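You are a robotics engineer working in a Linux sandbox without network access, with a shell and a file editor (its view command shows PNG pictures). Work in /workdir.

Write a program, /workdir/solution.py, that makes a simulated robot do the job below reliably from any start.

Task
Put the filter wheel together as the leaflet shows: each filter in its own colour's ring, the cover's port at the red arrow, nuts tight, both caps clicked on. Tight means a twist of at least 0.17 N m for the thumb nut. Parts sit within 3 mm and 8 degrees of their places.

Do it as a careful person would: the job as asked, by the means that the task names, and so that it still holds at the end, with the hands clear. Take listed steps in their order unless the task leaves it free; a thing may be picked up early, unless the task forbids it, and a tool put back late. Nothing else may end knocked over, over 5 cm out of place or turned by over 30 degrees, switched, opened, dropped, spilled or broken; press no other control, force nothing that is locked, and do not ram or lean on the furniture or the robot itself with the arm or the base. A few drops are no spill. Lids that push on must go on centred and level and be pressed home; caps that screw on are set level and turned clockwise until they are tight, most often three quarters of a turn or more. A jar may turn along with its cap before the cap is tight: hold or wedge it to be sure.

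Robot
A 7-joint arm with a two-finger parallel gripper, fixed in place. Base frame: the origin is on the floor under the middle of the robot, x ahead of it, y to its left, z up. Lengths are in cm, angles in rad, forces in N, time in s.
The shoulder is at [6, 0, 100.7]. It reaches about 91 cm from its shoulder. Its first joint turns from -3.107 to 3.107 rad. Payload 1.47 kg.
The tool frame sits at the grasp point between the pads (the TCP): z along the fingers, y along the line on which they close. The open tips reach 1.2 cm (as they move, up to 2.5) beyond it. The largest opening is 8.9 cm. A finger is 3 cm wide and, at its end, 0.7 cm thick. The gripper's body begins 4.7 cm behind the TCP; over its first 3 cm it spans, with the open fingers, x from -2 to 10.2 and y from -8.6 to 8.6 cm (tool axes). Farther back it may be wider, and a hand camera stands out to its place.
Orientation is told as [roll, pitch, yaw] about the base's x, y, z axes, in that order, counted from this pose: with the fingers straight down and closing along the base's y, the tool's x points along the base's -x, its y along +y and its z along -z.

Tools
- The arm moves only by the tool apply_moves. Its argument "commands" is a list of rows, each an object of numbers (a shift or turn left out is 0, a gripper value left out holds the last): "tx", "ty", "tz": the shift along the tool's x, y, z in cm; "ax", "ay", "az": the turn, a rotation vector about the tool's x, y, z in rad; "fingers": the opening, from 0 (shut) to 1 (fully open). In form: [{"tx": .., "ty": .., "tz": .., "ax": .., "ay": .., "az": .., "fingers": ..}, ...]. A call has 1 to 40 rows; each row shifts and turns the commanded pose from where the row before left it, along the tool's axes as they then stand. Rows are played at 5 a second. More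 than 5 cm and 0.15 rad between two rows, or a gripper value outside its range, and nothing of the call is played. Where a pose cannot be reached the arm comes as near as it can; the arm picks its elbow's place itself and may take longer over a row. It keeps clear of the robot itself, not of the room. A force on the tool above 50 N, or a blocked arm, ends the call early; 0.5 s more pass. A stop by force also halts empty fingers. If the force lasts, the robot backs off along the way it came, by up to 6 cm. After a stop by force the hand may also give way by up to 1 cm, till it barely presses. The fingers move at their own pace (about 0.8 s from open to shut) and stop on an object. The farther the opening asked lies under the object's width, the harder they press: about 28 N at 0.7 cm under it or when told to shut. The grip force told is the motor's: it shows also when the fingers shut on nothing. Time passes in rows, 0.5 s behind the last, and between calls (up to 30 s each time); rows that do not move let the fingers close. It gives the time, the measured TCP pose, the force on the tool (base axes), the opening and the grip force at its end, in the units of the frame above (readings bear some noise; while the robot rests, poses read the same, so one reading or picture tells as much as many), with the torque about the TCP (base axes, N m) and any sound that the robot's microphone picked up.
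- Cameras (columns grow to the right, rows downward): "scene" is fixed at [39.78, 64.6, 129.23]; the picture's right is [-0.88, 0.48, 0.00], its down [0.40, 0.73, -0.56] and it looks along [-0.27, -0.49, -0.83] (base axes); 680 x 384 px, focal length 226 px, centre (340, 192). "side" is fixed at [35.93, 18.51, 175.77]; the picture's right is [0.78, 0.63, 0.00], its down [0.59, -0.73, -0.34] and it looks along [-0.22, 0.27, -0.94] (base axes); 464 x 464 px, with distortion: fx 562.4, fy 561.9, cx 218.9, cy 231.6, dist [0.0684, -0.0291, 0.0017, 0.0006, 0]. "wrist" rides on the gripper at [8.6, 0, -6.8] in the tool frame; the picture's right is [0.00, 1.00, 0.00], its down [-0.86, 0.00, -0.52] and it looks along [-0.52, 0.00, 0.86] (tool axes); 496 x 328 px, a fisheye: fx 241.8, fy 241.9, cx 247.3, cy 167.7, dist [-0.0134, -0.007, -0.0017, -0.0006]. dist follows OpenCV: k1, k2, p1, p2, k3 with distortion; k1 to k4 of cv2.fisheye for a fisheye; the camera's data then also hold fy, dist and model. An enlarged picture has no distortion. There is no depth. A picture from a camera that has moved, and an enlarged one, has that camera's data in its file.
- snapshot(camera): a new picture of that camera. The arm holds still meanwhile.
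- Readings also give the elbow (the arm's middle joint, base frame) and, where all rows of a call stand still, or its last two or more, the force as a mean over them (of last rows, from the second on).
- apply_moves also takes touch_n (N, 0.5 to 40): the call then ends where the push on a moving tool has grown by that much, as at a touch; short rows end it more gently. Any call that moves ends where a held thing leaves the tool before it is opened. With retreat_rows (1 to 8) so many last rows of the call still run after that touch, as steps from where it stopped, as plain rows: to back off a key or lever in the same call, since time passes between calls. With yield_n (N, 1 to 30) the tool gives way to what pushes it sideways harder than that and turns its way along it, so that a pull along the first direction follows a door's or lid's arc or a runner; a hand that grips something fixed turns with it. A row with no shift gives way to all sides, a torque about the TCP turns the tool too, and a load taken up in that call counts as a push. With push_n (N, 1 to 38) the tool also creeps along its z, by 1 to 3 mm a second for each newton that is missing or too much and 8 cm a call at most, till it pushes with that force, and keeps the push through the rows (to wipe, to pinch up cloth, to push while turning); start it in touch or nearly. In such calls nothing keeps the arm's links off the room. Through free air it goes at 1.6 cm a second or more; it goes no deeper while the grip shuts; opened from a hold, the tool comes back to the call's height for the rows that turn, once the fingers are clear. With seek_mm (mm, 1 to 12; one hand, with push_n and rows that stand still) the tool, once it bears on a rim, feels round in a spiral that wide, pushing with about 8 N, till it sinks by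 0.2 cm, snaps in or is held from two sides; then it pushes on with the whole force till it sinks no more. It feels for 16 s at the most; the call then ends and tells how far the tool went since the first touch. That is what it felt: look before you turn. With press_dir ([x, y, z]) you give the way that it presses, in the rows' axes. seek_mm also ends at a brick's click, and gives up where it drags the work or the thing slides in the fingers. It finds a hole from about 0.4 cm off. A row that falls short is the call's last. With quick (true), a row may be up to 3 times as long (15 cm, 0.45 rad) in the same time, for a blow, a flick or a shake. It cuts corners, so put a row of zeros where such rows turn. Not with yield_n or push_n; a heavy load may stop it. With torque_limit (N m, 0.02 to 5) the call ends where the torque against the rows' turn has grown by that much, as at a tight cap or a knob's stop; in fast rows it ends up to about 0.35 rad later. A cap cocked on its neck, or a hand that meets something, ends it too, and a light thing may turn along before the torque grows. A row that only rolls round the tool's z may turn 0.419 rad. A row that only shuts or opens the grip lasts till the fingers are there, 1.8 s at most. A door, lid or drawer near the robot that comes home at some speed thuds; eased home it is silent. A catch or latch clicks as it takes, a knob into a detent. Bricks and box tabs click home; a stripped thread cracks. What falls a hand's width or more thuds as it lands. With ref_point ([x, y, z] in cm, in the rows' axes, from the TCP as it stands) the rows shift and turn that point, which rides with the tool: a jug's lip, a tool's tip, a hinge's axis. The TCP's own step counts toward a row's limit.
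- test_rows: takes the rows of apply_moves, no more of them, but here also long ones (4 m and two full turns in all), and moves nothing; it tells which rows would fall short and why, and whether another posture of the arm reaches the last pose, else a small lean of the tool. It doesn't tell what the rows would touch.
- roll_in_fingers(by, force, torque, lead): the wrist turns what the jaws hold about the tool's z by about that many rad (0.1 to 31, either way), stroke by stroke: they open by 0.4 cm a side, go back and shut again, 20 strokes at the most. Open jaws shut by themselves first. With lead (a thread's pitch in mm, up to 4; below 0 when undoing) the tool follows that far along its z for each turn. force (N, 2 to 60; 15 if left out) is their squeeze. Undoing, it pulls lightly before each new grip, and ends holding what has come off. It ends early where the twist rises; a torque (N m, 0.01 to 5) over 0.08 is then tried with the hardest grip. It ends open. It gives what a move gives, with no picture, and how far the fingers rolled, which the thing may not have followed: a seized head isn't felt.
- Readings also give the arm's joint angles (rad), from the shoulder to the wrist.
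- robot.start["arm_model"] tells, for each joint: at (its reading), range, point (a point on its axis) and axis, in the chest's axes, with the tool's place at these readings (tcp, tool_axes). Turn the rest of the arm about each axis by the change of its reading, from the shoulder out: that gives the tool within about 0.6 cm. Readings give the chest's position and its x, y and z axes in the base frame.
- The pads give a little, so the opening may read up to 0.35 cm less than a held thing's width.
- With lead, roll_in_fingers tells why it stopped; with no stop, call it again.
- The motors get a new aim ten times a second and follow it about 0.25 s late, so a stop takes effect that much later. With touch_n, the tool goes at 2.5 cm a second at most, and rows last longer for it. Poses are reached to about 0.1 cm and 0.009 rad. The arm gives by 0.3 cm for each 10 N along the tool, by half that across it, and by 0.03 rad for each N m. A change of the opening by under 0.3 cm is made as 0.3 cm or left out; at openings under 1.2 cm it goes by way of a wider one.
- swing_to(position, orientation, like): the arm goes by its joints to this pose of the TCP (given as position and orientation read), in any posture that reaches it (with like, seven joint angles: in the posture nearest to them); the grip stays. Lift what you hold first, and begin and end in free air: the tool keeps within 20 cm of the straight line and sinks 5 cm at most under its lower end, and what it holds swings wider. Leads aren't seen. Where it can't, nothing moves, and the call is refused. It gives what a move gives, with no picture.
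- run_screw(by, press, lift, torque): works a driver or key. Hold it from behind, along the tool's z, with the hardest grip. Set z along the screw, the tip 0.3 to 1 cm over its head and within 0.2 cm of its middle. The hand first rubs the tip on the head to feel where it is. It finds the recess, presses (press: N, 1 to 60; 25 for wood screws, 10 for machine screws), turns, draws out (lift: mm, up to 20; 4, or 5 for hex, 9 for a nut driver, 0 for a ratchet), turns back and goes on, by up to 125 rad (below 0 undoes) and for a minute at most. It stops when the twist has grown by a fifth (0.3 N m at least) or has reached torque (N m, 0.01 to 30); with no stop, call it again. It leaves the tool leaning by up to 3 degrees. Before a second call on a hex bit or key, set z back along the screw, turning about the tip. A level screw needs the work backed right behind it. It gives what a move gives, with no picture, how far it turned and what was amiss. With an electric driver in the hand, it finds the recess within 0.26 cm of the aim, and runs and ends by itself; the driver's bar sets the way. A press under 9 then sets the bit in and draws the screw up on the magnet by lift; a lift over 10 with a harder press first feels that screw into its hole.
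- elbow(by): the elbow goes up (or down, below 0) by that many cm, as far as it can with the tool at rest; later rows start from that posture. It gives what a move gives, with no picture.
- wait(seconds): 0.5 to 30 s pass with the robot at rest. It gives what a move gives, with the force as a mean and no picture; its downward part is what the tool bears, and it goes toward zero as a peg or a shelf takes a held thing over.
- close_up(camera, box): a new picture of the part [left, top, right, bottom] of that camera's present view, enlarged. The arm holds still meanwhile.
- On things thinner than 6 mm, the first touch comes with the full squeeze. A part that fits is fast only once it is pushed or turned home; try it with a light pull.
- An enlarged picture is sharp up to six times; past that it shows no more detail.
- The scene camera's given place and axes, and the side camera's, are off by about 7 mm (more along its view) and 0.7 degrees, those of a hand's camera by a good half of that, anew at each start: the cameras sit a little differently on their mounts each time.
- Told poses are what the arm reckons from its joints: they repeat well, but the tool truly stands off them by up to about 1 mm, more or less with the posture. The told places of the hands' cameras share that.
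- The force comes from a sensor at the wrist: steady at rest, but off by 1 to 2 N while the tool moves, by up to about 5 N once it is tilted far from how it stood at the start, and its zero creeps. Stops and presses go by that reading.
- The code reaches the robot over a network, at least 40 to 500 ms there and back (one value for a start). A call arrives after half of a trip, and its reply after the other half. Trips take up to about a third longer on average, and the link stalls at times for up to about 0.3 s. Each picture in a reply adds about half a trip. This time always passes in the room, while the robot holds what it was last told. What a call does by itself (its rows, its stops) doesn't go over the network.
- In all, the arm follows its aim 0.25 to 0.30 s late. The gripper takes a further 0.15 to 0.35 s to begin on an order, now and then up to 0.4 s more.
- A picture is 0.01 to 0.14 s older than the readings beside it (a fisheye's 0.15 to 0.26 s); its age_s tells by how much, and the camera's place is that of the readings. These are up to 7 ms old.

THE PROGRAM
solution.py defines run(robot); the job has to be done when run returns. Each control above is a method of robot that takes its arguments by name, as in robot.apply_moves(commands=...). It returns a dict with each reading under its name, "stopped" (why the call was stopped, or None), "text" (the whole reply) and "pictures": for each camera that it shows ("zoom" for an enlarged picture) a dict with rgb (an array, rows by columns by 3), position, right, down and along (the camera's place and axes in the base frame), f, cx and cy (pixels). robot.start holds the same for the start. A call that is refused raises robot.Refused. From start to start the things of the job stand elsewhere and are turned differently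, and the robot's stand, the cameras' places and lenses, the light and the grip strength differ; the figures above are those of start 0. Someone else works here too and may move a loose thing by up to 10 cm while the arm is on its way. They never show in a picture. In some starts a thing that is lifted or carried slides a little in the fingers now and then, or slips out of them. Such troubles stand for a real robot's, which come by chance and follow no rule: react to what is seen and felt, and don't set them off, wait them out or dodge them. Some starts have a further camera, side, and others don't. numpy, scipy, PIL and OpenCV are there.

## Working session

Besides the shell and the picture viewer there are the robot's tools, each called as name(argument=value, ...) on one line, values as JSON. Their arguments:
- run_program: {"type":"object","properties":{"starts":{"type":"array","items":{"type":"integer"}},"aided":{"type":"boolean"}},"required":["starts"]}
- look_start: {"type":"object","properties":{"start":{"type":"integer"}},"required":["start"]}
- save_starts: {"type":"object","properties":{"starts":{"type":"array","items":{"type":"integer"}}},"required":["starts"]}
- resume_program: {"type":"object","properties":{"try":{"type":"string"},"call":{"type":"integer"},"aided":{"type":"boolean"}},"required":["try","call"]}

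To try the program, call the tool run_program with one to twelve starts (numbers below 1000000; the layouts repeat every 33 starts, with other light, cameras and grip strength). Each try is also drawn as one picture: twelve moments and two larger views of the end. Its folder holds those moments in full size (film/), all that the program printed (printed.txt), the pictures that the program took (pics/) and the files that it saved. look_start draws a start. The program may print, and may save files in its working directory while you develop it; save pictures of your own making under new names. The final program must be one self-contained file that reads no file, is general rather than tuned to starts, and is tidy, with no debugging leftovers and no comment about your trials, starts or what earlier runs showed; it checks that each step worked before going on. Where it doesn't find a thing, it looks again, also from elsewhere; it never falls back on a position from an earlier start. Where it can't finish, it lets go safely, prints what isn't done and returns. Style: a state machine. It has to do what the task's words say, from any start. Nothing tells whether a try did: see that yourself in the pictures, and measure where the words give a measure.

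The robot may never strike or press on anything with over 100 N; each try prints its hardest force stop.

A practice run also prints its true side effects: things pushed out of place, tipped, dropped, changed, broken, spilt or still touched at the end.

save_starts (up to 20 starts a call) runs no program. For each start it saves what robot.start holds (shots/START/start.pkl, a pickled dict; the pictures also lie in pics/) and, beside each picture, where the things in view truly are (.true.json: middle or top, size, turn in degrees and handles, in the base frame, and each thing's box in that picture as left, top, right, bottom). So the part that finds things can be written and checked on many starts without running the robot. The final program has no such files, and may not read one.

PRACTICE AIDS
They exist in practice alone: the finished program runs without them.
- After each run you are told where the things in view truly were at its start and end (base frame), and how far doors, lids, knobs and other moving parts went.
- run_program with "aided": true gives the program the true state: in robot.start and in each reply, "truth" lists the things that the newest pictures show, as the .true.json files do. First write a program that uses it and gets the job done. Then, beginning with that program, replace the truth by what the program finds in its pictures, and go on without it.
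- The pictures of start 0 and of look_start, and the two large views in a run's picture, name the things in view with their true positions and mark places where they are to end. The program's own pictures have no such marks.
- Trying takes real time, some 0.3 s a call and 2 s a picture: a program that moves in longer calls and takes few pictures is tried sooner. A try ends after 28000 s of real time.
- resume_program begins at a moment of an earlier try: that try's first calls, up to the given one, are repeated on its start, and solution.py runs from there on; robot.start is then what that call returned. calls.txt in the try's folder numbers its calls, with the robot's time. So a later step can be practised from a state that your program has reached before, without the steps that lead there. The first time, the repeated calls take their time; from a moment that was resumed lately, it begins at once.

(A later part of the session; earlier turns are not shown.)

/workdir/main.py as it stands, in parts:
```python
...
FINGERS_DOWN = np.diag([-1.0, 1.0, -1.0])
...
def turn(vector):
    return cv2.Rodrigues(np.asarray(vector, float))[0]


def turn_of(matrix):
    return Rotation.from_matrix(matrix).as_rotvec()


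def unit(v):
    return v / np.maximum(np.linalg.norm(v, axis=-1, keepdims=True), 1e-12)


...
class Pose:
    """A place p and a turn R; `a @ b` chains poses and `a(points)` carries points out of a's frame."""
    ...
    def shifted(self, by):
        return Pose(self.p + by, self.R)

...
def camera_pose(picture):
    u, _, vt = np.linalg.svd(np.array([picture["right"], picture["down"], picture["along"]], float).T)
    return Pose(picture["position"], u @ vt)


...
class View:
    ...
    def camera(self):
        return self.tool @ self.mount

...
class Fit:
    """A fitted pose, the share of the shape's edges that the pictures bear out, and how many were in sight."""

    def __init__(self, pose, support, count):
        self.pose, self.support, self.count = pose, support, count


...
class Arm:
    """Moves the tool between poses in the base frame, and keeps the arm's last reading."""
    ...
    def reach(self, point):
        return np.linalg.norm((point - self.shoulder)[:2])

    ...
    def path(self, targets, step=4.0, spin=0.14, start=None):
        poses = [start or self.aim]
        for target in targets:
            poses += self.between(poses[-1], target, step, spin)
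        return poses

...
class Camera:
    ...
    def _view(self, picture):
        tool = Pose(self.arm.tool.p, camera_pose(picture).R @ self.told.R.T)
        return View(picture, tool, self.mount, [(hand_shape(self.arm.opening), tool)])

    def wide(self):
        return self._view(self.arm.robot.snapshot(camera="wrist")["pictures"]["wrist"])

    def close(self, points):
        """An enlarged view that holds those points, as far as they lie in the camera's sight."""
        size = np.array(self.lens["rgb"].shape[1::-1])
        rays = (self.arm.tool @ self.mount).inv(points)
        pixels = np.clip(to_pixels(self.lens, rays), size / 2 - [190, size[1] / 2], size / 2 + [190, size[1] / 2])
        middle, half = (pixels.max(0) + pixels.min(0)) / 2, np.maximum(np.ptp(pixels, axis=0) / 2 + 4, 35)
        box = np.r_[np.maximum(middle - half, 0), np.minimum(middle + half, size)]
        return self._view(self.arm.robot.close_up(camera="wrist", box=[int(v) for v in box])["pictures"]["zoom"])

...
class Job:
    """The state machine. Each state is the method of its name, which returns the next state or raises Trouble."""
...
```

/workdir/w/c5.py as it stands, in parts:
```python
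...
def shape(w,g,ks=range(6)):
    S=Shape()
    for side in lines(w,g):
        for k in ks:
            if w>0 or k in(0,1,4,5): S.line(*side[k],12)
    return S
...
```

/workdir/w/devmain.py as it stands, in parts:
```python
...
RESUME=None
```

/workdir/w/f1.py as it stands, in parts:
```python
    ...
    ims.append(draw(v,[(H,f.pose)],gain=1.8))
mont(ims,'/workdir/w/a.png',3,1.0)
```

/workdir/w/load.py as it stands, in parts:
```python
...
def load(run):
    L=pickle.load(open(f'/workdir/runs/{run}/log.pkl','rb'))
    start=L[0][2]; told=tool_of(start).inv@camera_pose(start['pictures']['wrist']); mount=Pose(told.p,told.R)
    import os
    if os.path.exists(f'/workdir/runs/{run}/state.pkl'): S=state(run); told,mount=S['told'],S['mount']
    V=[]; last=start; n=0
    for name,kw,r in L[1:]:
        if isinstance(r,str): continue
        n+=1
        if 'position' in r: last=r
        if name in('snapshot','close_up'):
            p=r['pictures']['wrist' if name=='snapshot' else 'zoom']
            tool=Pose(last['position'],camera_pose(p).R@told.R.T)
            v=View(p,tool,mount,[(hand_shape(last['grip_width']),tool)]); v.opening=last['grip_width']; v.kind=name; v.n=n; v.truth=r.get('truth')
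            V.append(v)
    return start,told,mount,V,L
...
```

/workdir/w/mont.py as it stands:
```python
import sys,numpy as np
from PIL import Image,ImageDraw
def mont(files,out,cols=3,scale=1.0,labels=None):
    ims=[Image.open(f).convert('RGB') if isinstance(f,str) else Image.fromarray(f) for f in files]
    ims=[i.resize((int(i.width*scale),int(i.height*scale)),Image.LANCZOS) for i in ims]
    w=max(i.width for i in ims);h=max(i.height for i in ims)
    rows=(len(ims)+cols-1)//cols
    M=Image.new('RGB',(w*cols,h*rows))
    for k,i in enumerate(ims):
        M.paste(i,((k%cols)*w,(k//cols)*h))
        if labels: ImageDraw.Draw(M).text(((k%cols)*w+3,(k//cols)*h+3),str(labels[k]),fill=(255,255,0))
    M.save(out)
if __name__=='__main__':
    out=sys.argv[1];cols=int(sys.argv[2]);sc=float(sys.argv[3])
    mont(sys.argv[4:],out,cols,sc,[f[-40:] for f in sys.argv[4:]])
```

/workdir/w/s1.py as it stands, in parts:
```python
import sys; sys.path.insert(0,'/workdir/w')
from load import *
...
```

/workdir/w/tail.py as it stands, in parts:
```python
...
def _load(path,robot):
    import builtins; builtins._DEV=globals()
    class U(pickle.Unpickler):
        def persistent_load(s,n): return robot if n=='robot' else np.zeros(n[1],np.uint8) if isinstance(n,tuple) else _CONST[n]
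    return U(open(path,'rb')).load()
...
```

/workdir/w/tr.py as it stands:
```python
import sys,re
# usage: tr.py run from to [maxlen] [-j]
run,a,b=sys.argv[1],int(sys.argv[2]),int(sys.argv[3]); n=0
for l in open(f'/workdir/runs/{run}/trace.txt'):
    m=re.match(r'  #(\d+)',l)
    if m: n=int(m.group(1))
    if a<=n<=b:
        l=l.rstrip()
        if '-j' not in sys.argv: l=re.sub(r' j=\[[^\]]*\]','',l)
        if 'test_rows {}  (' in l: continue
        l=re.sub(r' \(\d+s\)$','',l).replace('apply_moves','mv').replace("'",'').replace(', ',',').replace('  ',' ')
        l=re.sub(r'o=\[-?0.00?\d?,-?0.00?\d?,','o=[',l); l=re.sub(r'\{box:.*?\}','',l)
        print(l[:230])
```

```bash
cd /workdir; cat > w/rl.py <<'EOF'
"""load a dev run: calls, views, states"""
import sys,pickle,glob,os,json; sys.path[:0]=['/workdir','/workdir/w']
import numpy as np, cv2
exec(open('/workdir/main.py').read()); exec(open('/workdir/w/tail.py').read()); RESUME=None
from mont import mont
def calls(run):
    f=open(f'/workdir/runs/{run}/log.pkl','rb'); L={}
    while True:
        try: n,name,kw,r=pickle.load(f)
        except (EOFError,pickle.UnpicklingError): return L
        if not isinstance(r,str): L[n]=(name,kw,r)
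def with_rgb(run,n,r):
    if r.get('pictures'):
        r=dict(r); r['pictures']={k:dict(p) for k,p in r['pictures'].items()}
        for k,p in r['pictures'].items():
            fs=glob.glob(f'/workdir/runs/{run}/pics/{n:03d}_{k}.png')
            p['rgb']=cv2.imread(fs[0])[...,::-1].copy() if fs else np.zeros(p['shape'],np.uint8)
    return r
class Replay:
    class Refused(Exception): pass
    def __init__(s,run,n):
        s.run,s.L,s.n=run,calls(run),n; s.start=with_rgb(run,0,s.L[min(s.L)][2])
    def __getattr__(s,name):
        def call(**kw):
            s.n+=1; was,_,r=s.L[s.n]
            assert was==name,(s.n,was,name)
            return with_rgb(s.run,s.n,r)
        return call
def job_at(run,n,name=''):
    """the job as it was at the last state that began at or before call n"""
    fs=[f for f in glob.glob(f'/workdir/runs/{run}/states/*_{name}*.pkl') if int(os.path.basename(f)[:4])<=n]
    f=max(fs,key=lambda f:(int(os.path.basename(f)[:4]),os.path.getmtime(f)))
    R=Replay(run,int(os.path.basename(f)[:4])); nm,d=_load(f,R)
    job=Job.__new__(Job); job.__dict__.update(d); job.began=nm; return job
def view_at(job,n):
    R=job.robot; name,kw,r=R.L[n]; r=with_rgb(R.run,n,r)
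    job.arm.reading=next(R.L[k][2] for k in range(n-1,-1,-1) if k in R.L and 'position' in R.L[k][2] and R.L[k][0] not in('snapshot','close_up','test_rows'))
    v=job.camera._view(r['pictures']['wrist' if name=='snapshot' else 'zoom']); v.truth=r.get('truth'); return v
def sheet(ims,cols=3,w=420,out='/workdir/w/a.png'):
    ims=[cv2.resize(i,(w,int(w*i.shape[0]/i.shape[1])),interpolation=cv2.INTER_AREA) for i in ims]
    rows=[]
    for k in range(0,len(ims),cols):
        r=ims[k:k+cols]; h=max(i.shape[0] for i in r)
        rows.append(np.hstack([np.pad(i,((0,h-i.shape[0]),(0,0),(0,0))) for i in r]+[np.zeros((h,w,3),np.uint8)]*(cols-len(r))))
    cv2.imwrite(out,np.vstack(rows)[...,::-1])
def pics(run,ns,**k):
    ims=[]
    for n in ns:
        im=cv2.imread(glob.glob(f'/workdir/runs/{run}/pics/{n:03d}_[zw]*.png')[0])[...,::-1].copy()
        cv2.putText(im,str(n),(5,int(im.shape[1]/14)),0,im.shape[1]/450,(255,255,0),2); ims.append(im)
    sheet(ims,**k)
EOF
sed -i "s/        if 'test_rows {}  (' in l: continue/        if 'test_rows {}  (' in l or ('close_up' in l and '-p' not in sys.argv) or 'calibrate_on_part' in l or ('identify' in l and float(re.search(r's=([\\\\d.]+)',l).group(1))<0.68): continue\n        l=re.sub(r'stopped in row (\\\\d+): the force on the tool changed.*',r'TOUCH@\\\\1',l); l=re.sub(r' real .*?\\\\)','',l)/" w/tr.py
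for s in 0 1 2 28; do tail -n1 runs/018_start$s/trace.txt; done; ls runs/018_start0/pics | head -12; head -8 runs/018_start0/calls.txt
python3 - <<'EOF'
exec(open('/workdir/w/rl.py').read())
L=calls('018_start1')
J=np.array([r['joint angles'] for n,(name,kw,r) in L.items() if name=='apply_moves'])
for j in range(7):
    best=max(np.arange(0.0012,0.02,0.000005),key=lambda q:abs(np.exp(2j*np.pi*J[:,j]/q).mean()))
    print(j,best,abs(np.exp(2j*np.pi*J[:,j]/best).mean()))
print([r['text'] for n,(name,kw,r) in L.items() if r.get('stopped')][0])
EOF
```

```text
END real 1324s calls 282
END real 2587s calls 442
END real 608s calls 215
END real 2540s calls 611
000_scene.json
000_scene.png
000_side.json
000_side.png
000_wrist.json
000_wrist.png
005_zoom.json
005_zoom.png
009_wrist.json
009_wrist.png
012_wrist.json
012_wrist.png
1 5.0 s apply_moves
2 8.3 s swing_to
3 10.6 s apply_moves
4 10.6 s close_up
5 11.7 s test_rows
6 16.4 s apply_moves
7 16.5 s snapshot
8 18.5 s test_rows
0 0.0017450000000000013 0.5320799595014659
1 0.0017450000000000013 0.5420122932927949
2 0.0017450000000000013 0.4804090593651057
3 0.0023400000000000027 0.5304670566733436
4 0.0017450000000000013 0.46392751255523146
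5 0.0017450000000000013 0.5259193263268989
6 0.0017450000000000013 0.4152999565490847
time_s: 102.5
position: [18.02, 47.26, 81.84]
orientation: [0.0, 0.003, -1.537]
wrist_force: [0.0, -0.2, 0.2]
torque: [0.0, -0.03, -0.01]
grip_width: 2.4
grasp_force: 26.4
joint angles: [0.323, 0.527, 1.052, 2.128, -0.628, 0.836, 0.159]
elbow: [20.6, 9.71, 124.67]
joints allow a turn about the tool's z of: [3.142, -3.491]
chest position: [0.01, -0.01, 100.7]
chest axes: [[1.0, 0.0, 0.0], [0.0, 1.0, 0.0], [0.0, 0.0, 1.0]]
stopped in row 24: the force on the tool changed by as much as was asked; the commanded pose now lies on the row's line, as far along as the tool got
```

```bash
cd /workdir; python3 - <<'EOF'
s=open('w/rl.py').read()
s=s.replace("""            fs=glob.glob(f'/workdir/runs/{run}/pics/{n:03d}_{k}.png')
""","""            fs=[picfile(run,n)] if n in picmap(run) else glob.glob(f'/workdir/runs/{run}/pics/000_{k}.png')
""").replace("def with_rgb","""import functools
@functools.lru_cache(None)
def picmap(run):
    ns=[n for n,(name,kw,r) in calls(run).items() if name in('snapshot','close_up')]
    fs=sorted((f for f in glob.glob(f'/workdir/runs/{run}/pics/*_[zw]*.png') if int(os.path.basename(f).split('_')[0])>0),key=lambda f:int(os.path.basename(f).split('_')[0]))
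    if len(fs)!=len(ns): print('pic count',len(fs),len(ns))
    return dict(zip(ns[::-1],fs[::-1]))
def picfile(run,n): return picmap(run)[n]
def with_rgb""").replace("cv2.imread(glob.glob(f'/workdir/runs/{run}/pics/{n:03d}_[zw]*.png')[0])","cv2.imread(picfile(run,n))")
open('w/rl.py','w').write(s)
EOF
python3 - <<'EOF'
exec(open('/workdir/w/rl.py').read())
def tool_of(r): return Pose(r["position"],Rotation.from_euler("xyz", r["orientation"]).as_matrix() @ FINGERS_DOWN)
L=calls('018_start0'); print(len(picmap('018_start0')))
cmd=None
for n,(name,kw,r) in L.items():
    if name=='swing_to': cmd=Pose(kw['position'],Rotation.from_euler("xyz", kw["orientation"]).as_matrix() @ FINGERS_DOWN)
    elif name=='apply_moves' and cmd is not None:
        P=[cmd]
        for row in kw['commands']:
            P.append(P[-1]@Pose([row.get(k,0) for k in('tx','ty','tz')],turn([row.get(k,0) for k in('ax','ay','az')])))
        t=tool_of(r); cmd=P[-1]
        if r['stopped']:
            d=unit(P[-1].p-P[0].p); cmd=cmd.shifted(d*((t.p-cmd.p)@d))
        if 40<n<175: print(n,len(P)-1,'S' if r['stopped'] else ' ',np.round(10*(t.p-cmd.p),2),np.round(1000*turn_of(t.R@cmd.R.T)), np.round(P[-1].p-P[0].p,1))
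EOF
```

```text
94
43 11   [ 0.42  0.04 -0.53] [-1.  3.  1.] [ 17.8 -20.1   0. ]
47 26   [ 0.61  0.32 -0.14] [-1.  2. -1.] [-67.4  13.5 -19.7]
49 17   [ 0.33  0.66 -0.05] [-1.  1.  4.] [0.1 0.  0. ]
51 17   [ 0.59  0.94 -0.39] [1. 3. 2.] [-0. -0.  0.]
53 17   [ 0.5   0.56 -0.17] [-3.  1.  4.] [-0. -0.  0.]
56 16   [ 0.82  0.73 -0.2 ] [ 0.  4. -0.] [28.4  6.6  4.6]
61 16   [ 0.38  0.85 -0.16] [ 0. -1.  5.] [0.1 0.1 0. ]
66 12   [0.85 0.25 0.29] [-0.  1.  0.] [-28.5  -6.7  -4.7]
68 21   [ 0.57  0.52 -0.54] [-2.  1.  0.] [ 0.  -0.  -9.9]
69 7   [ 1.06  0.51 -1.04] [-0.  1.  0.] [ 0.  0. -1.]
70 2   [ 1.06  0.51 -1.04] [-0.  1.  0.] [0. 0. 0.]
71 2   [ 1.16  0.51 -1.04] [-0.  1.  0.] [0. 0. 0.]
72 9   [ 1.07  0.12 -0.97] [-0.  1.  2.] [ 0.1  0.  10.9]
74 5   [ 0.42 -0.19 -1.04] [-0.  1. -0.] [-0.1 -0.   0. ]
76 4   [ 1.03  0.26 -0.47] [-0.  1.  1.] [-0. -0.  0.]
78 13   [ 1.4  -0.12 -0.59] [ 2. -3.  1.] [ 0.   0.  11.7]
82 8   [ 0.55 -0.81 -1.02] [ 1. -2. -0.] [ -8.9   4.1 -11.7]
86 13   [ 0.81 -0.55 -0.28] [ 0.  4. -0.] [-0.  -0.1  0. ]
88 21   [ 0.68 -0.2  -1.09] [ 0.  5. -0.] [ 0.   0.  -9.9]
89 7   [ 0.28 -0.59 -1.19] [ 0.  5. -0.] [ 0. -0. -1.]
90 2   [ 0.28 -0.49 -1.09] [ 0.  5. -0.] [0. 0. 0.]
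91 2   [ 0.28 -0.5  -0.89] [ 0.  5. -0.] [-0.   0.   1.5]
92 18   [ 0.72 -0.29 -1.43] [ 1.  3. -2.] [37.4  2.8 10.3]
94 12   [-0.1  -0.29 -1.23] [1. 3. 4.] [-0.  -0.  -3.6]
96 6   [ 0.35  0.09 -1.64] [1. 2. 4.] [-0.  -0.  -0.7]
97 24 S [ 0.54 -0.39  0.  ] [5. 0. 2.] [ 0.  -0.  -3.5]
98 2   [ 0.54 -0.09  0.2 ] [-2.  4.  3.] [0. 0. 0.]
99 7   [ 0.55 -0.45  0.  ] [4. 0. 2.] [-0.  0.  3.]
102 12   [ 0.86 -0.47 -0.54] [5. 0. 3.] [17.8  7.1  3.5]
104 23   [ 0.42 -0.23 -0.72] [4. 2. 3.] [  0.1  -0.  -10.6]
105 7   [ 0.31 -0.19 -0.52] [5. 0. 3.] [ 0. -0. -1.]
106 2   [ 0.31 -0.29 -0.52] [5. 0. 3.] [0. 0. 0.]
107 2   [ 0.22 -0.16 -0.02] [5. 0. 3.] [-0.   0.   1.5]
108 12   [ 0.5  -0.39 -0.07] [-1.  2.  8.] [-17.9  -7.2  10.2]
110 12   [ 0.49 -0.19  0.04] [-2.  1.  8.] [ 0.  -0.  -3.7]
112 6   [ 0.12 -0.3  -0.35] [-2.  1.  8.] [ 0.   0.  -0.7]
113 9 S [0.72 0.05 0.  ] [-2.  1.  8.] [ 0.  -0.  -1.3]
114 9 S [ 0.42 -0.25 -0.  ] [-1. -1.  8.] [ 0.  0. -1.]
115 2   [ 0.42 -0.15 -0.  ] [-0. -0. -1.] [0. 0. 0.]
116 7   [ 0.3  -0.32  0.6 ] [-0. -0. -1.] [0. 0. 3.]
119 13   [ 0.6  -0.06 -0.39] [-2.  3.  6.] [25.9 -0.2  2.4]
120 4   [0.43 0.03 0.1 ] [-2.  8.  6.] [-0.   0.1  0.1]
122 22   [0.23 0.06 0.76] [ 0. -4.  6.] [  0.2   0.1 -10.3]
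123 7   [-0.21  0.04  0.56] [ 2. -3.  6.] [ 0.  0. -1.]
124 2   [-0.11  0.04  0.56] [ 0. -4. -3.] [0. 0. 0.]
125 2   [0.15 0.07 0.66] [ 0. -4. -3.] [-0.  -0.   1.5]
126 14   [ 0.38 -0.63  0.81] [3. 3. 7.] [-26.    4.7  10.3]
128 16   [ 0.71 -0.55  0.75] [-2. -4. -2.] [ 0.   0.  -5.6]
130 6   [ 0.64 -0.24  0.87] [-4. -2. -2.] [ 0.  -0.  -0.7]
131 7 S [1.22 0.25 0.01] [-3. -0. -2.] [ 0.  0. -1.]
132 6   [ 0.62 -0.32 -0.52] [-4. -2. -2.] [ 0.  -0.   1.1]
134 5   [ 0.46 -0.61 -0.28] [-1.  1. -0.] [-0.1 -0.2  0. ]
136 6   [ 0.84 -0.8   0.42] [-1.  1. -0.] [ 0.   0.  -0.7]
137 7 S [ 1.24 -0.12 -0.  ] [-1.  1. -0.] [-0.  0. -1.]
138 2   [ 0.84 -0.02  0.3 ] [-1.  1. -0.] [0. 0. 0.]
139 7   [ 0.58 -0.58 -0.2 ] [-1.  1. -0.] [-0.  0.  3.]
142 18   [ 1.28  0.11 -0.43] [-0. -2. -0.] [ 22.5 -12.3   3.6]
144 4   [ 1.24 -0.16 -0.51] [-1.  0. -0.] [0. 0. 0.]
146 14   [ 1.3   0.42 -0.18] [1. 0. 1.] [-0.  -0.  11.7]
150 14   [ 1.08  0.54 -0.56] [-1. -2.  3.] [  0.1   0.  -11.7]
152 23   [ 1.1   0.39 -0.18] [-1. -2.  2.] [  0.2  -0.1 -11. ]
153 7   [ 1.3   0.48 -0.18] [-1. -0.  2.] [-0.  0. -1.]
154 2   [1.2  0.68 0.92] [-1. -0.  2.] [0. 0. 0.]
155 2   [ 1.    0.09 -0.68] [-1. -0.  2.] [ 0.  -0.   1.5]
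156 14   [ 1.    0.56 -0.42] [ 4. -1.  2.] [-26.7  10.   11.1]
158 17   [ 0.56  0.44 -0.27] [-1.  2.  2.] [ 0.3 -0.1 -6.3]
160 6   [ 0.44  0.8  -0.33] [1. 2. 2.] [-0.  -0.  -0.7]
161 7 S [0.54 0.9  0.  ] [1. 2. 2.] [-0.  0. -1.]
162 6   [ 0.86  0.89 -0.29] [1. 2. 2.] [-0.   0.   1.1]
164 5   [ 0.97  0.74 -0.47] [ 1. -4.  1.] [ 0.1 -0.1  0. ]
166 6   [ 0.39  0.05 -0.25] [ 2. -4.  1.] [-0.  -0.  -0.7]
167 7 S [0.78 0.25 0.  ] [ 2. -4.  1.] [ 0. -0. -1.]
168 5   [-3.62  1.85 -0.1 ] [ -1.  -6. -25.] [0. 0. 0.]
169 6   [-4.48  1.96 -2.99] [  4.   1. -13.] [ 0.  -0.   1.1]
170 4   [-4.68  1.84 -2.58] [ 4.  1. -9.] [ 0.1 -0.   0.3]
172 5   [-4.47  2.06 -2.8 ] [  2.  -0. -12.] [ 0.3 -0.2  0. ]
174 6   [-4.86  1.41 -2.95] [  2.  -0. -12.] [-0.  -0.  -0.7]
```

```bash
cd /workdir; python3 w/tr.py 018_start0 150 182; python3 - <<'EOF'
exec(open('/workdir/w/rl.py').read())
pics('018_start0',[121,127,129,143,151,157,159,163,165],cols=3,w=420)
EOF
```

```text
 #150 mv[14] t=247.1 p=[36.21,35.74,88.35] o=[-0.346] F=[0.12,0.31,-0.6] w=3.96/0.0 
   confirm FILTER s=0.70 n=122 p=[36.46 35.63 73.45] yaw=-0.0 tilt=0.000
== GRASP @151 [filter 2]
 #152 mv[23] {touch_n: 5.0} t=252.6 p=[36.45,35.66,77.39] o=[-0.347] F=[-0.3,0.2,-0.3] w=3.96/0.1 
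 #153 mv[7] {touch_n: 5.0} t=254.6 p=[36.47,35.67,76.39] o=[-0.347] F=[-0.41,0.57,0.54] w=3.96/0.1 
 #154 mv[2] t=256.3 p=[36.46,35.69,76.5] o=[-0.347] F=[-0.08,0.26,1.61] w=2.8/25.0 
== CARRY @154 [filter 2] hold=[-0.02 -0.  3.05] [ 0.  0.  -0.35]
 #155 mv[2] t=257.3 p=[36.44,35.63,77.84] o=[-0.347] F=[-0.1,0.3,-0.8] w=2.8/25.4 
 #156 mv[14] t=260.8 p=[9.71,45.72,88.93] o=[-0.18] F=[-0.35,0.3,-0.64] w=2.8/25.4 
== ALIGN @156 [filter 2] hold=[-0.02 -0.  3.05] [ 0.  0.  -0.35]
   measure_hold FILTER s=0.32 n=103 p=[ 9.74 45.72 85.89] yaw=9.5 tilt=0.005
   measure_hold FILTER s=0.97 n=91 p=[ 9.51 45.76 86.49] yaw=9.5 tilt=0.010
   measure_seat DISC s=0.93 n=251 p=[13.63 43.34 78.49] yaw=59.6 tilt=0.000
 #158 mv[17] {touch_n: 5.0} t=265.8 p=[9.92,45.63,82.69] o=[-0.18] F=[0.02,0.38,-0.59] w=2.8/25.7 
   measure_hold FILTER s=0.96 n=99 p=[ 9.69 45.67 80.26] yaw=9.5 tilt=0.003
   measure_seat DISC s=0.93 n=92 p=[13.6 43.33 78.51] yaw=59.6 tilt=0.000
 #160 mv[6] {touch_n: 5.0} t=267.9 p=[9.88,45.66,81.99] o=[-0.18] F=[-0.01,0.31,-0.59] w=2.8/25.4 
== INSERT @160 [filter 2] hold=[ 0.21 -0.  2.44] [-0.  -0.01 -0.35]
 #161 mv[7] {touch_n: 5.0} t=269.6 p=[9.89,45.67,81.62] o=[-0.18] F=[0.2,0.1,0.1] w=2.8/25.4 [TOUCH@5
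 #162 mv[6] t=271.4 p=[9.92,45.67,82.65] o=[-0.18] F=[-0.1,0.22,-0.51] w=2.8/24.8 
== ALIGN @162 [filter 2] hold=[ 0.21 -0.  2.44] [-0.  -0.01 -0.35]
   measure_hold FILTER s=0.96 n=99 p=[ 9.69 45.71 80.22] yaw=9.5 tilt=0.004
   measure_seat DISC s=0.91 n=90 p=[13.62 43.37 78.52] yaw=59.6 tilt=0.000
 #164 mv[5] {touch_n: 5.0} t=273.3 p=[10.0,45.6,82.65] o=[-0.182] F=[-0.06,0.3,-0.61] w=2.8/25.4 
   measure_hold FILTER s=0.98 n=99 p=[ 9.78 45.63 80.22] yaw=9.5 tilt=0.007
   measure_seat DISC s=0.94 n=89 p=[13.61 43.34 78.52] yaw=59.6 tilt=0.000
 #166 mv[6] {touch_n: 5.0} t=275.4 p=[9.94,45.5,81.97] o=[-0.182] F=[-0.19,0.42,-0.54] w=2.8/25.0 
== INSERT @166 [filter 2] hold=[0.22 0.  2.43] [-0.  -0.01 -0.35]
 #167 mv[7] {touch_n: 5.0} t=276.9 p=[9.98,45.52,81.59] o=[-0.182] F=[0.0,-0.1,0.4] w=2.8/25.4 [TOUCH@5
 #168 mv[5] {push_n: 8,seek_mm: 3} t=294.2 p=[9.54,45.68,81.58] o=[-0.208] F=[0.46,-0.21,7.6] w=2.8/25.2 [the tool went since the first touch: [-0.4,0.11,0.0]]
 #169 mv[6] t=296.0 p=[9.46,45.69,82.4] o=[-0.196] F=[-0.31,0.18,-0.5] w=2.8/25.3 
 #170 mv[4] t=297.4 p=[9.52,45.67,82.73] o=[-0.204] F=[-0.19,0.28,-0.49] w=2.8/25.4 
== ALIGN @170 [filter 2] hold=[0.22 0.  2.43] [-0.  -0.01 -0.35]
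   measure_hold FILTER s=0.96 n=99 p=[ 9.31 45.7 80.3 ] yaw=8.2 tilt=0.010
   measure_seat DISC s=0.87 n=89 p=[13.61 43.4 78.54] yaw=61.7 tilt=0.000
 #172 mv[5] {touch_n: 5.0} t=299.4 p=[9.89,45.52,82.72] o=[-0.181] F=[-0.14,0.23,-0.41] w=2.8/25.9 
   measure_hold FILTER s=0.95 n=99 p=[ 9.66 45.54 80.29] yaw=9.5 tilt=0.002
   measure_seat DISC s=0.93 n=90 p=[13.6 43.37 78.51] yaw=61.7 tilt=0.000
 #174 mv[6] {touch_n: 5.0} t=301.4 p=[9.84,45.43,81.98] o=[-0.181] F=[-0.02,0.18,-0.53] w=2.8/25.2 
== INSERT @174 [filter 2] hold=[0.21 0.  2.44] [-0.01 -0.01 -0.35]
 #175 mv[7] {touch_n: 5.0} t=303.0 p=[9.88,45.43,81.61] o=[-0.181] F=[0.1,-0.3,1.0] w=2.8/25.2 [TOUCH@5
 #176 mv[5] {push_n: 8,seek_mm: 3} t=320.2 p=[9.82,45.2,81.6] o=[-0.201] F=[0.6,-0.2,7.67] w=2.8/25.6 [the tool went since the first touch: [-0.06,-0.28,-0.01]]
 #177 mv[6] t=322.1 p=[9.52,45.05,82.27] o=[-0.011,0.009,-0.183] F=[-0.08,0.17,-0.41] w=2.8/25.7 
 #178 mv[5] t=323.7 p=[9.84,45.14,82.67] o=[-0.204] F=[-0.12,0.12,-0.39] w=2.8/25.3 
!! TROUBLE the part does not go in
== RECOVER @178 [filter 2] hold=[0.21 0.  2.44] [-0.01 -0.01 -0.35]
 #179 mv[25] t=329.7 p=[36.14,35.5,88.38] o=[-0.002,0.012,-2.967] F=[-0.09,0.09,-0.22] w=2.76/24.7 
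 #180 mv[33] {touch_n: 5.0} t=336.9 p=[36.29,35.68,76.52] o=[-0.002,0.012,-2.967] F=[-0.2,0.2,0.5] w=2.76/24.8 [TOUCH@33
 #181 mv[2] t=338.3 p=[36.29,35.67,76.52] o=[-0.002,0.012,-2.967] F=[-0.2,0.15,-0.08] w=3.44/0.0 
 #182 mv[9] t=340.7 p=[36.25,35.55,88.39] o=[-0.002,0.012,-2.967] F=[-0.3,0.03,-0.24] w=3.44/0.1 
== APPROACH @182 [filter 2]
```

View /workdir/w/a.png

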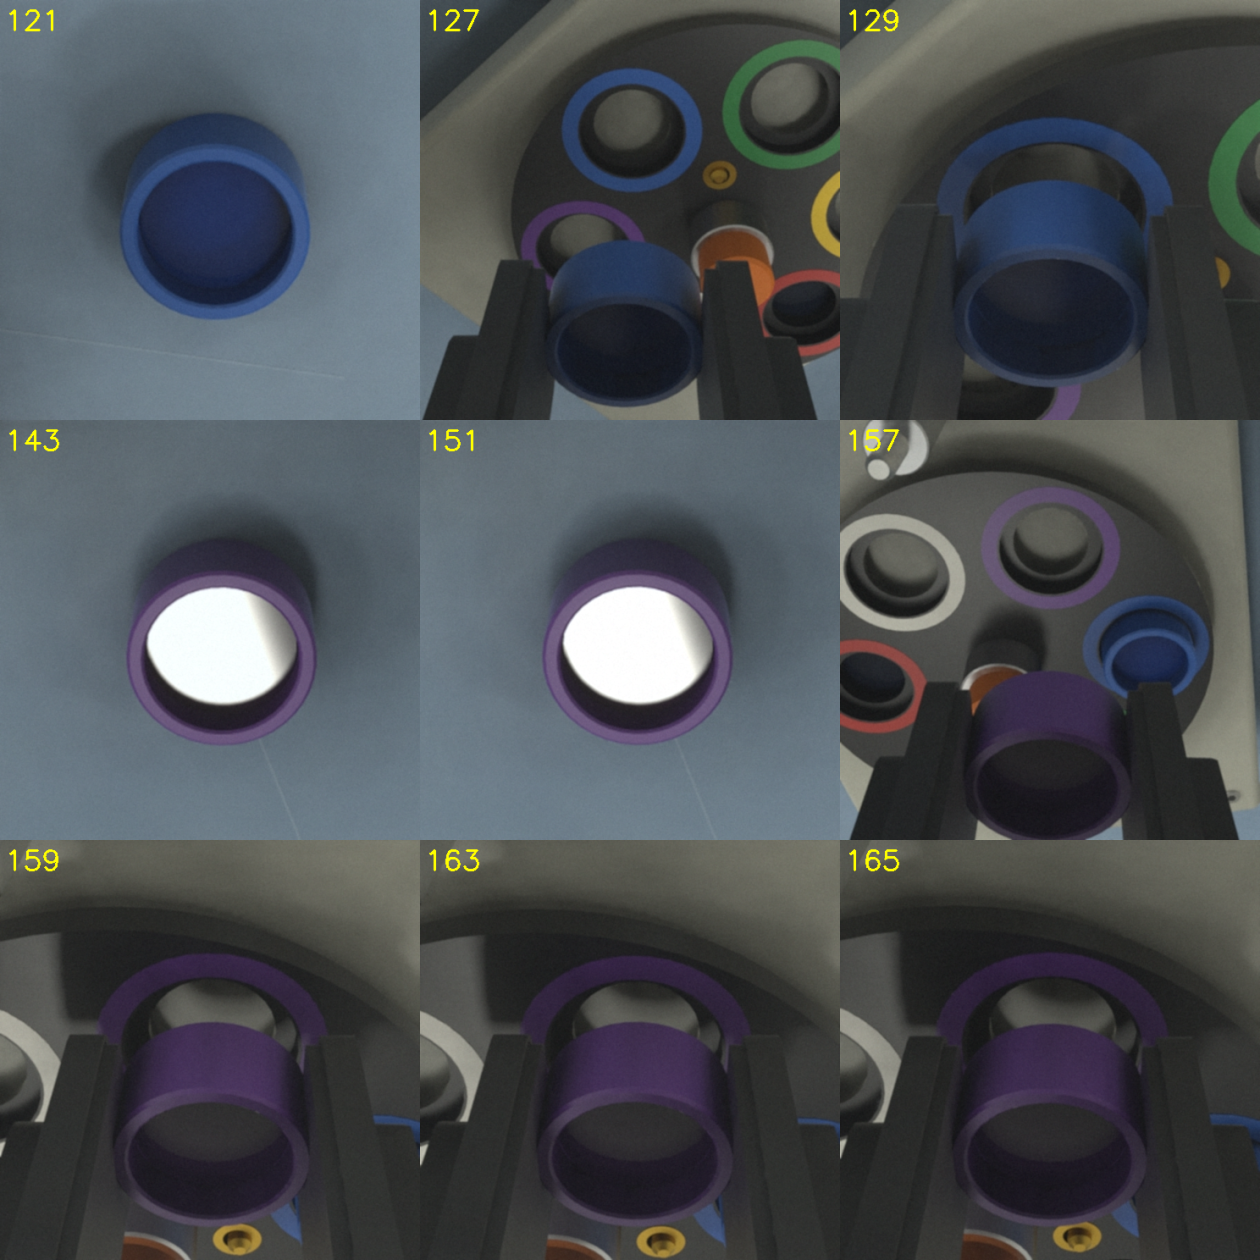

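```bash
cd /workdir; grep -n "TROUBLE" -B3 runs/018_start1/trace.txt | grep -v "^--" | sed 's/ j=\[[^]]*\]//' | cut -c1-200; echo; grep -n "TROUBLE" runs/018_start28/trace.txt | head -4;  grep "test_rows" runs/018_start2/trace.txt | grep short | head -12 | cut -c1-260
```

```text
293-  #128 apply_moves[5] {'push_n': 8, 'seek_mm': 3} t=232.3 p=[14.19, 49.39, 81.6] o=[0.002, 0.009, 0.063] F=[0.22, -0.7, 7.33] w=2.75/25.3 ['the tool went since the first touch: [0.01, 0.11, 0.02]'
294-  #129 apply_moves[6]  t=234.1 p=[14.32, 49.31, 82.45] o=[0.0, 0.008, 0.045] F=[-0.21, -0.19, -0.82] w=2.75/25.0  (5s)
295-  #130 apply_moves[4]  t=235.5 p=[14.19, 49.39, 82.78] o=[0.0, 0.009, 0.063] F=[-0.12, -0.13, -0.66] w=2.75/25.2  (2s)
296:!! TROUBLE the part does not go in
352-  #162 apply_moves[5] {'push_n': 8, 'seek_mm': 3} t=332.1 p=[14.38, 49.3, 81.62] o=[0.002, 0.015, -0.128] F=[0.19, -0.97, 7.07] w=2.75/24.9 ['the tool went since the first touch: [-0.04, -0.12, -0
353-  #163 apply_moves[5]  t=333.7 p=[14.46, 49.15, 82.18] o=[0.0, 0.016, -0.136] F=[-0.03, 0.03, -0.97] w=2.75/25.4  (5s)
354-  #164 apply_moves[4]  t=335.1 p=[14.32, 49.35, 82.51] o=[0.002, 0.016, -0.136] F=[0.01, -0.04, -0.89] w=2.75/25.0  (2s)
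355:!! TROUBLE the part does not go in
401-  #191 close_up {'box': [191, 141, 311, 257]}  (2s)
402-      measure_hold FILTER s=0.96 n=97 p=[14.08 49.09 80.32] yaw=123.2 tilt=0.022
403-      measure_seat DISC s=0.49 n=79 p=[18.12 47.26 78.37] yaw=62.0 tilt=0.000
404:!! TROUBLE the seat is not where it was
437-  #210 apply_moves[6]  t=459.6 p=[14.19, 49.22, 84.61] o=[0.003, -0.003, 0.008] F=[-0.1, 0.06, -0.08] w=3.47/0.0  (2s)
438-  #211 close_up {'box': [208, 150, 278, 220]}  (1s)
439-      find_on_seat FILTER s=0.85 n=100 p=[13.82 49.22 78.97] yaw=65.0 tilt=0.023
440:!! TROUBLE the part does not sit right
515-== CARRY @251 [filter 4] real 1113s (calls 1060s) hold=[ 0.02 -0.    3.03] [ 0.  -0.  -2.1]
516-  #252 apply_moves[2]  t=531.4 p=[42.6, 38.4, 78.69] o=[0.0, 0.002, -2.096] F=[-0.4, 0.0, 0.0] w=2.8/25.6  (2s)
517-  #253 apply_moves[13]  t=533.3 p=[31.45, 42.04, 89.03] o=[0.002, 0.0, -2.073] F=[-0.3, 0.2, 0.1] w=1.76/0.0 ['heard: thud', 'stopped in row 7: the held thing left the tool; the commanded pose is 
518:!! TROUBLE the part has slipped out of the fingers
566-  #279 close_up {'box': [210, 97, 280, 167]}  (2s)
567-      confirm FILTER s=0.50 n=122 p=[28.83 34.29 72.93] yaw=-0.0 tilt=0.000
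568-      confirm FILTER s=0.62 n=122 p=[28.64 34.51 72.88] yaw=-0.0 tilt=0.000
569:!! TROUBLE the part is not where it was
615-  #303 close_up {'box': [210, 98, 280, 168]}  (2s)
616-      confirm FILTER s=0.55 n=122 p=[51.47 34.14 73.68] yaw=0.0 tilt=0.000
617-      confirm FILTER s=0.61 n=121 p=[51.24 34.01 73.94] yaw=0.0 tilt=0.000
618:!! TROUBLE the part is not where it was
702-== CARRY @346 [thumb nut] real 1439s (calls 1365s) hold=[0.05 0.   2.68] [-0.01 -0.   -0.7 ]
703-  #347 apply_moves[2]  t=696.5 p=[35.69, 46.84, 78.33] o=[-0.007, -0.002, -0.696] F=[-0.4, -0.8, -0.1] w=2.4/25.7  (2s)
704-  #348 apply_moves[14]  t=698.9 p=[28.61, 47.7, 89.2] o=[-0.007, 0.0, 0.136] F=[-0.4, -0.3, 0.6] w=1.36/0.2 ['heard: thud', 'stopped in row 10: the held thing left the tool; the commanded pose is 
705:!! TROUBLE the part has slipped out of the fingers

411:!! TROUBLE the fingers did not close on the part
421:!! TROUBLE the part is not where it was
532:!! TROUBLE the part does not sit right
547:!! TROUBLE the part has slipped out of the fingers
  #110 test_rows {} would fall short: row 4, 6 (row 4: the arm is stretched; short by 1.0 cm and 0.052 rad; another posture of the arm reaches the last pose) (3s)
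  #111 test_rows {} would fall short: row 4, 6 (row 4: the arm is stretched; short by 1.1 cm and 0.0 rad; another posture of the arm reaches the last pose) (2s)
  #112 test_rows {} would fall short: row 4, 6 (row 4: the arm is stretched; short by 1.1 cm and 0.017 rad; another posture of the arm reaches the last pose) (2s)
  #113 test_rows {} would fall short: row 5, 7 (row 5: the arm is stretched; short by 1.0 cm and 0.052 rad; another posture of the arm reaches the last pose) (2s)
  #114 test_rows {} would fall short: row 4, 6 (row 4: the arm is stretched; short by 1.1 cm and 0.035 rad; another posture of the arm reaches the last pose) (3s)
  #117 test_rows {} would fall short: row 5, 7 (row 5: the arm is stretched; short by 1.0 cm and 0.017 rad; another posture of the arm reaches the last pose) (2s)
  #118 test_rows {} would fall short: row 5, 7 (row 5: the arm is stretched; short by 1.1 cm and 0.017 rad; another posture of the arm reaches the last pose) (2s)
  #119 test_rows {} would fall short: row 5, 7 (row 5: the arm is stretched; short by 1.1 cm and 0.017 rad; another posture of the arm reaches the last pose) (3s)
  #120 test_rows {} would fall short: row 5, 7 (row 5: the arm is stretched; short by 1.0 cm and 0.035 rad; another posture of the arm reaches the last pose) (3s)
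  #121 test_rows {} would fall short: row 5, 7 (row 5: the arm is stretched; short by 1.1 cm and 0.0 rad; another posture of the arm reaches the last pose) (2s)
  #124 test_rows {} would fall short: row 5, 7 (row 5: the arm is stretched; short by 1.0 cm and 0.017 rad; another posture of the arm reaches the last pose) (2s)
  #125 test_rows {} would fall short: row 5, 7 (row 5: the arm is stretched; short by 1.1 cm and 0.017 rad; another posture of the arm reaches the last pose) (2s)
```

```bash
cd /workdir; python3 w/tr.py 018_start28 262 335 | cut -c1-200 | grep -v "^ #.*snapshot" | head -90
```

```text
 #262 mv[7] {touch_n: 5.0} t=696.3 p=[21.88,47.15,86.32] o=[-0.126] F=[-0.2,-0.2,0.2] w=3.55/0.1 
 #263 mv[7] {touch_n: 5.0} t=698.6 p=[21.84,47.13,85.28] o=[-0.126] F=[-0.11,-0.33,0.37] w=3.55/0.0 
 #264 mv[2] t=700.5 p=[21.85,47.14,85.3] o=[-0.126] F=[-0.08,-0.36,0.65] w=2.4/25.5 
== CARRY @264 [thumb nut] hold=[-0.05 0.  2.69] [-0.  -0.01 -0.18]
 #265 mv[2] t=701.7 p=[21.49,46.92,86.14] o=[-0.124] F=[-3.4,-0.1,-12.0] w=2.4/25.9 
 #266 mv[10] t=704.5 p=[21.89,47.26,89.17] o=[0.58] F=[0.18,-0.11,-0.4] w=1.36/0.0 [stopped in row 9: the held thing left the tool; the commanded pose is now the measured one]
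!! TROUBLE the part has slipped out of the fingers
== RECOVER @266 [thumb nut]
 #267 mv[2] t=706.2 p=[21.9,47.26,89.19] o=[0.578] F=[-0.03,0.08,0.41] w=3.55/0.1 
 #268 mv[4] t=707.9 p=[21.9,47.26,89.19] o=[0.578] F=[-0.02,0.06,0.41] w=3.55/0.0 
== APPROACH @268 [thumb nut]
== SEARCH @268 [thumb nut]
 #270 mv[18] t=713.1 p=[21.91,47.16,100.11] o=[-1.346] F=[-0.18,0.06,0.17] w=3.55/0.1 
 #274 mv[16] t=720.2 p=[21.9,47.17,100.14] o=[0.249] F=[-0.12,-0.19,0.14] w=3.55/0.0 
 #279 mv[27] t=730.9 p=[21.88,47.12,100.12] o=[-2.949] F=[-0.21,-0.29,0.12] w=3.55/0.0 
 #282 mv[27] t=738.7 p=[28.19,47.37,107.61] o=[-0.012,0.541,-0.365] F=[-0.2,0.73,0.81] w=3.55/0.1 
 #286 mv[11] t=744.8 p=[1.52,52.15,107.65] o=[-0.011,0.541,0.164] F=[-0.93,0.86,1.03] w=3.55/0.1 
 #289 mv[18] t=750.8 p=[48.87,29.95,107.55] o=[-0.007,0.546,-0.881] F=[0.3,0.54,0.87] w=3.55/0.0 
 #292 mv[11] t=755.3 p=[58.18,4.45,107.55] o=[-0.009,0.546,-1.407] F=[0.29,0.04,0.78] w=3.55/0.0 
 #295 mv[11] t=759.7 p=[53.42,-22.15,107.69] o=[-0.007,0.544,-1.923] F=[0.53,-0.55,0.35] w=3.55/0.1 
 #298 mv[11] t=764.1 p=[35.97,-42.9,107.65] o=[-0.009,0.543,-2.45] F=[0.44,-0.97,-0.02] w=3.55/0.0 
 #300 test_rows {} would fall short: row 11 (row 11: the arm is stretched; short by 3.6 cm and 0.052 rad; no clear posture reaches the last pose from here; it does with the tool t
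 #301 test_rows {} would fall short: row 9 (row 9: the arm is stretched; short by 3.5 cm and 0.052 rad; no clear posture reaches the last pose from here; it does with the tool tur
 #302 test_rows {} would fall short: row 14 (row 14: the arm is stretched; short by 3.4 cm and 0.052 rad; no clear posture reaches the last pose from here; it does with the tool t
 #303 test_rows {} would fall short: row 7 (row 7: the arm is stretched; short by 3.3 cm and 0.052 rad; no clear posture reaches the last pose from here; it does with the tool tur
 #304 test_rows {} would fall short: row 5 (row 5: the arm is stretched; short by 2.0 cm and 0.035 rad; no clear posture reaches the last pose from here; it does with the tool tur
 #305 test_rows {} would fall short: row 3 (row 3: the arm is stretched; short by 1.1 cm and 0.017 rad; no clear posture reaches the last pose from here; it does with the tool tur
 #307 mv[36] t=776.3 p=[10.74,42.25,107.62] o=[-0.011,0.543,-0.012] F=[-0.72,1.13,1.03] w=3.55/0.0 
 #308 mv[4] t=777.9 p=[10.59,42.1,107.62] o=[-0.011,0.543,-0.012] F=[-0.41,1.24,0.8] w=3.55/0.1 
 #311 mv[10] t=782.8 p=[31.03,34.24,107.53] o=[-0.007,0.548,-0.53] F=[0.0,1.01,1.0] w=3.55/0.2 
 #314 mv[16] t=788.5 p=[-11.12,38.85,107.65] o=[-0.009,0.548,0.522] F=[-1.52,0.89,0.67] w=3.55/0.1 
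 #317 mv[21] t=795.4 p=[44.78,17.18,107.54] o=[-0.013,0.543,-1.054] F=[0.41,0.36,0.47] w=3.55/0.0 
 #320 mv[10] t=800.0 p=[48.15,-4.51,107.5] o=[-0.009,0.546,-1.58] F=[0.75,-0.13,0.45] w=3.55/0.1 
 #323 mv[10] t=804.3 p=[40.19,-24.96,107.5] o=[-0.009,0.55,-2.101] F=[0.57,-0.68,0.16] w=3.55/0.0 
!! TROUBLE the part is not to be found
== RECOVER @324 [thumb nut]
 #325 mv[4] t=806.9 p=[40.21,-24.95,107.4] o=[-0.009,0.55,-2.101] F=[0.76,-0.42,0.04] w=3.55/0.0 
== APPROACH @325 [thumb nut]
== SEARCH @325 [thumb nut]
 #327 mv[28] t=814.2 p=[21.97,47.17,100.15] o=[-1.347] F=[-0.46,0.18,0.16] w=3.55/0.1 
 #331 mv[16] t=821.4 p=[21.98,47.19,100.15] o=[0.251] F=[-0.16,0.03,0.41] w=3.55/0.2 
```

```bash
cd /workdir; python3 - <<'EOF'
exec(open('/workdir/w/rl.py').read())
L=calls('018_start1')
def tr(n,name):
    for k in range(n,n+30):
        if k in L and L[k][2].get('truth'):
            return k,[(t['centre'],t['tilt']) for t in L[k][2]['truth'] if t['name']==name]
print(tr(248,'camera filter')); print(tr(254,'camera filter')); print(tr(343,'thumb nut')); print(tr(349,'thumb nut'))
print(L[253][2]['text']); print([ (round(r['tx'],1),round(r['ty'],1),round(r['tz'],1)) for r in L[253][1]['commands']]);print([ (round(r['tx'],1),round(r['ty'],1),round(r['tz'],1)) for r in L[348][1]['commands']])
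# reach per layout
R=[]
for s in range(33):
    st=pickle.load(open(f'shots/{s}/start.pkl','rb')); 
    class Rb: start=st
    arm=Arm(Rb); things={}
    for f in glob.glob(f'shots/{s}/pics/*.true.json'):
        for t in json.load(open(f))['things']: things[(t['name'],tuple(t['centre']))]=1
    rs=sorted((round(arm.reach(np.array(c)),1),n) for n,c in things if n!='leaflet')
    R.append((rs[-1],rs[0],s,round(arm.shoulder[2],1)))
print(sorted(R)[::-1][:14]); print(sorted(R,key=lambda r:r[1])[:6])
P=np.array(arm.model['point']); print(P, arm.model['tcp'], np.array(arm.model['range']))
print(np.linalg.norm(P[3]-P[1]),np.linalg.norm(P[5]-P[3]),np.linalg.norm(arm.model['tcp']-P[5]))
EOF
```

```text
(248, [([42.7, 38.4, 74.7], 0), ([28.4, 34.7, 74.7], 0), ([51.3, 34.3, 74.7], 0), ([17.8, 51.7, 79.3], 0), ([14.0, 49.2, 79.3], 0), ([14.1, 44.7, 79.3], 0)])
(254, [([33.8, 33.0, 74.7], 180), ([28.4, 34.7, 74.7], 0), ([51.3, 34.3, 74.7], 0), ([17.8, 51.7, 79.3], 0), ([14.0, 49.2, 79.3], 0), ([14.1, 44.7, 79.3], 0)])
(343, [([35.7, 46.9, 74.7], 0), ([47.3, 50.6, 74.7], 0)])
(349, [([30.6, 47.6, 74.7], 0), ([47.3, 50.6, 74.7], 0)])
time_s: 533.3
position: [31.45, 42.04, 89.03]
orientation: [0.002, 0.0, -2.073]
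wrist_force: [-0.3, 0.2, 0.1]
torque: [0.0, -0.02, 0.0]
grip_width: 1.76
grasp_force: 0.0
joint angles: [0.522, 0.183, 0.527, 2.079, -0.119, 0.908, 0.047]
elbow: [13.19, 7.19, 128.69]
joints allow a turn about the tool's z of: [2.967, -3.665]
chest position: [-0.0, -0.01, 100.7]
chest axes: [[1.0, 0.0001, 0.0], [-0.0001, 1.0, 0.0], [0.0, 0.0, 1.0]]
heard: thud
stopped in row 7: the held thing left the tool; the commanded pose is now the measured one
[(0.0, 0.0, -3.5), (0.0, 0.0, -3.5), (0.0, 0.0, -3.5), (-0.5, -3.8, 0.0), (-0.7, -3.7, -0.0), (-1.0, -3.5, -0.0), (-1.2, -3.4, -0.0), (-1.4, -3.2, -0.0), (-1.6, -3.0, -0.0), (-1.8, -2.9, -0.0), (0.0, 0.0, 0.0), (0.0, 0.0, 0.0), (0.0, 0.0, 0.0)]
[(0.0, 0.0, -3.7), (0.0, 0.0, -3.7), (0.0, 0.0, -3.7), (1.0, -0.6, 0.0), (1.1, -0.5, 0.0), (1.1, -0.3, 0.0), (1.2, -0.2, -0.0), (1.2, -0.1, -0.0), (1.2, 0.1, -0.0), (1.1, 0.2, -0.0), (1.1, 0.3, -0.0), (0.0, 0.0, 0.0), (0.0, 0.0, 0.0), (0.0, 0.0, 0.0)]
[((np.float64(83.3), 'thumb nut'), (np.float64(50.7), 'filter wheel base'), 23, np.float64(100.7)), ((np.float64(81.4), 'thumb nut'), (np.float64(31.5), 'filter disc'), 31, np.float64(100.7)), ((np.float64(79.5), 'thumb nut'), (np.float64(38.0), 'filter disc'), 29, np.float64(100.7)), ((np.float64(77.8), 'dust cap'), (np.float64(37.7), 'filter disc'), 14, np.float64(100.7)), ((np.float64(77.6), 'wheel cover'), (np.float64(39.6), 'camera filter'), 13, np.float64(100.7)), ((np.float64(77.1), 'thumb nut'), (np.float64(35.5), 'filter disc'), 24, np.float64(100.7)), ((np.float64(76.8), 'dust cap'), (np.float64(34.6), 'filter disc'), 30, np.float64(100.7)), ((np.float64(75.3), 'dust cap'), (np.float64(41.1), 'filter disc'), 6, np.float64(100.7)), ((np.float64(74.9), 'dust cap'), (np.float64(41.6), 'filter disc'), 22, np.float64(100.7)), ((np.float64(74.8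), 'dust cap'), (np.float64(45.1), 'camera filter'), 8, np.float64(100.7)), ((np.float64(74.6), 'thumb nut'), (np.float64(38.0), 'filter disc'), 12, np.float64(100.7)), ((np.float64(74.5), 'thumb nut'), (np.float64(34.6), 'camera filter'), 26, np.float64(100.7)), ((np.float64(73.6), 'dust cap'), (np.float64(37.5), 'filter disc'), 11, np.float64(100.7)), ((np.float64(73.5), 'dust cap'), (np.float64(36.1), 'camera filter'), 16, np.float64(100.7))]
[((np.float64(66.4), 'camera filter'), (np.float64(30.7), 'camera filter'), 28, np.float64(100.7)), ((np.float64(81.4), 'thumb nut'), (np.float64(31.5), 'filter disc'), 31, np.float64(100.7)), ((np.float64(70.2), 'dust cap'), (np.float64(31.7), 'camera filter'), 17, np.float64(100.7)), ((np.float64(68.5), 'thumb nut'), (np.float64(32.6), 'camera filter'), 0, np.float64(100.7)), ((np.float64(72.0), 'dust cap'), (np.float64(33.5), 'camera filter'), 21, np.float64(100.7)), ((np.float64(72.1), 'camera filter'), (np.float64(34.5), 'filter disc'), 2, np.float64(100.7))]
[[ 6.    0.    0.  ]
 [ 6.    0.    0.  ]
 [ 6.5  -5.33 28.81]
 [ 5.86 -0.21 29.77]
 [ 1.5  34.62 28.96]
 [ 1.5  34.62 28.96]
 [ 0.57 42.16 19.26]] [0.57, 42.16, 4.28] [[-3.05  3.05]
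 [-2.02  2.06]
 [-3.05  3.05]
 [-0.05  3.16]
 [-3.05  3.05]
 [-1.66  3.11]
 [-3.05  3.05]]
29.771069849771944 35.11117485929515 25.82283679226587
```

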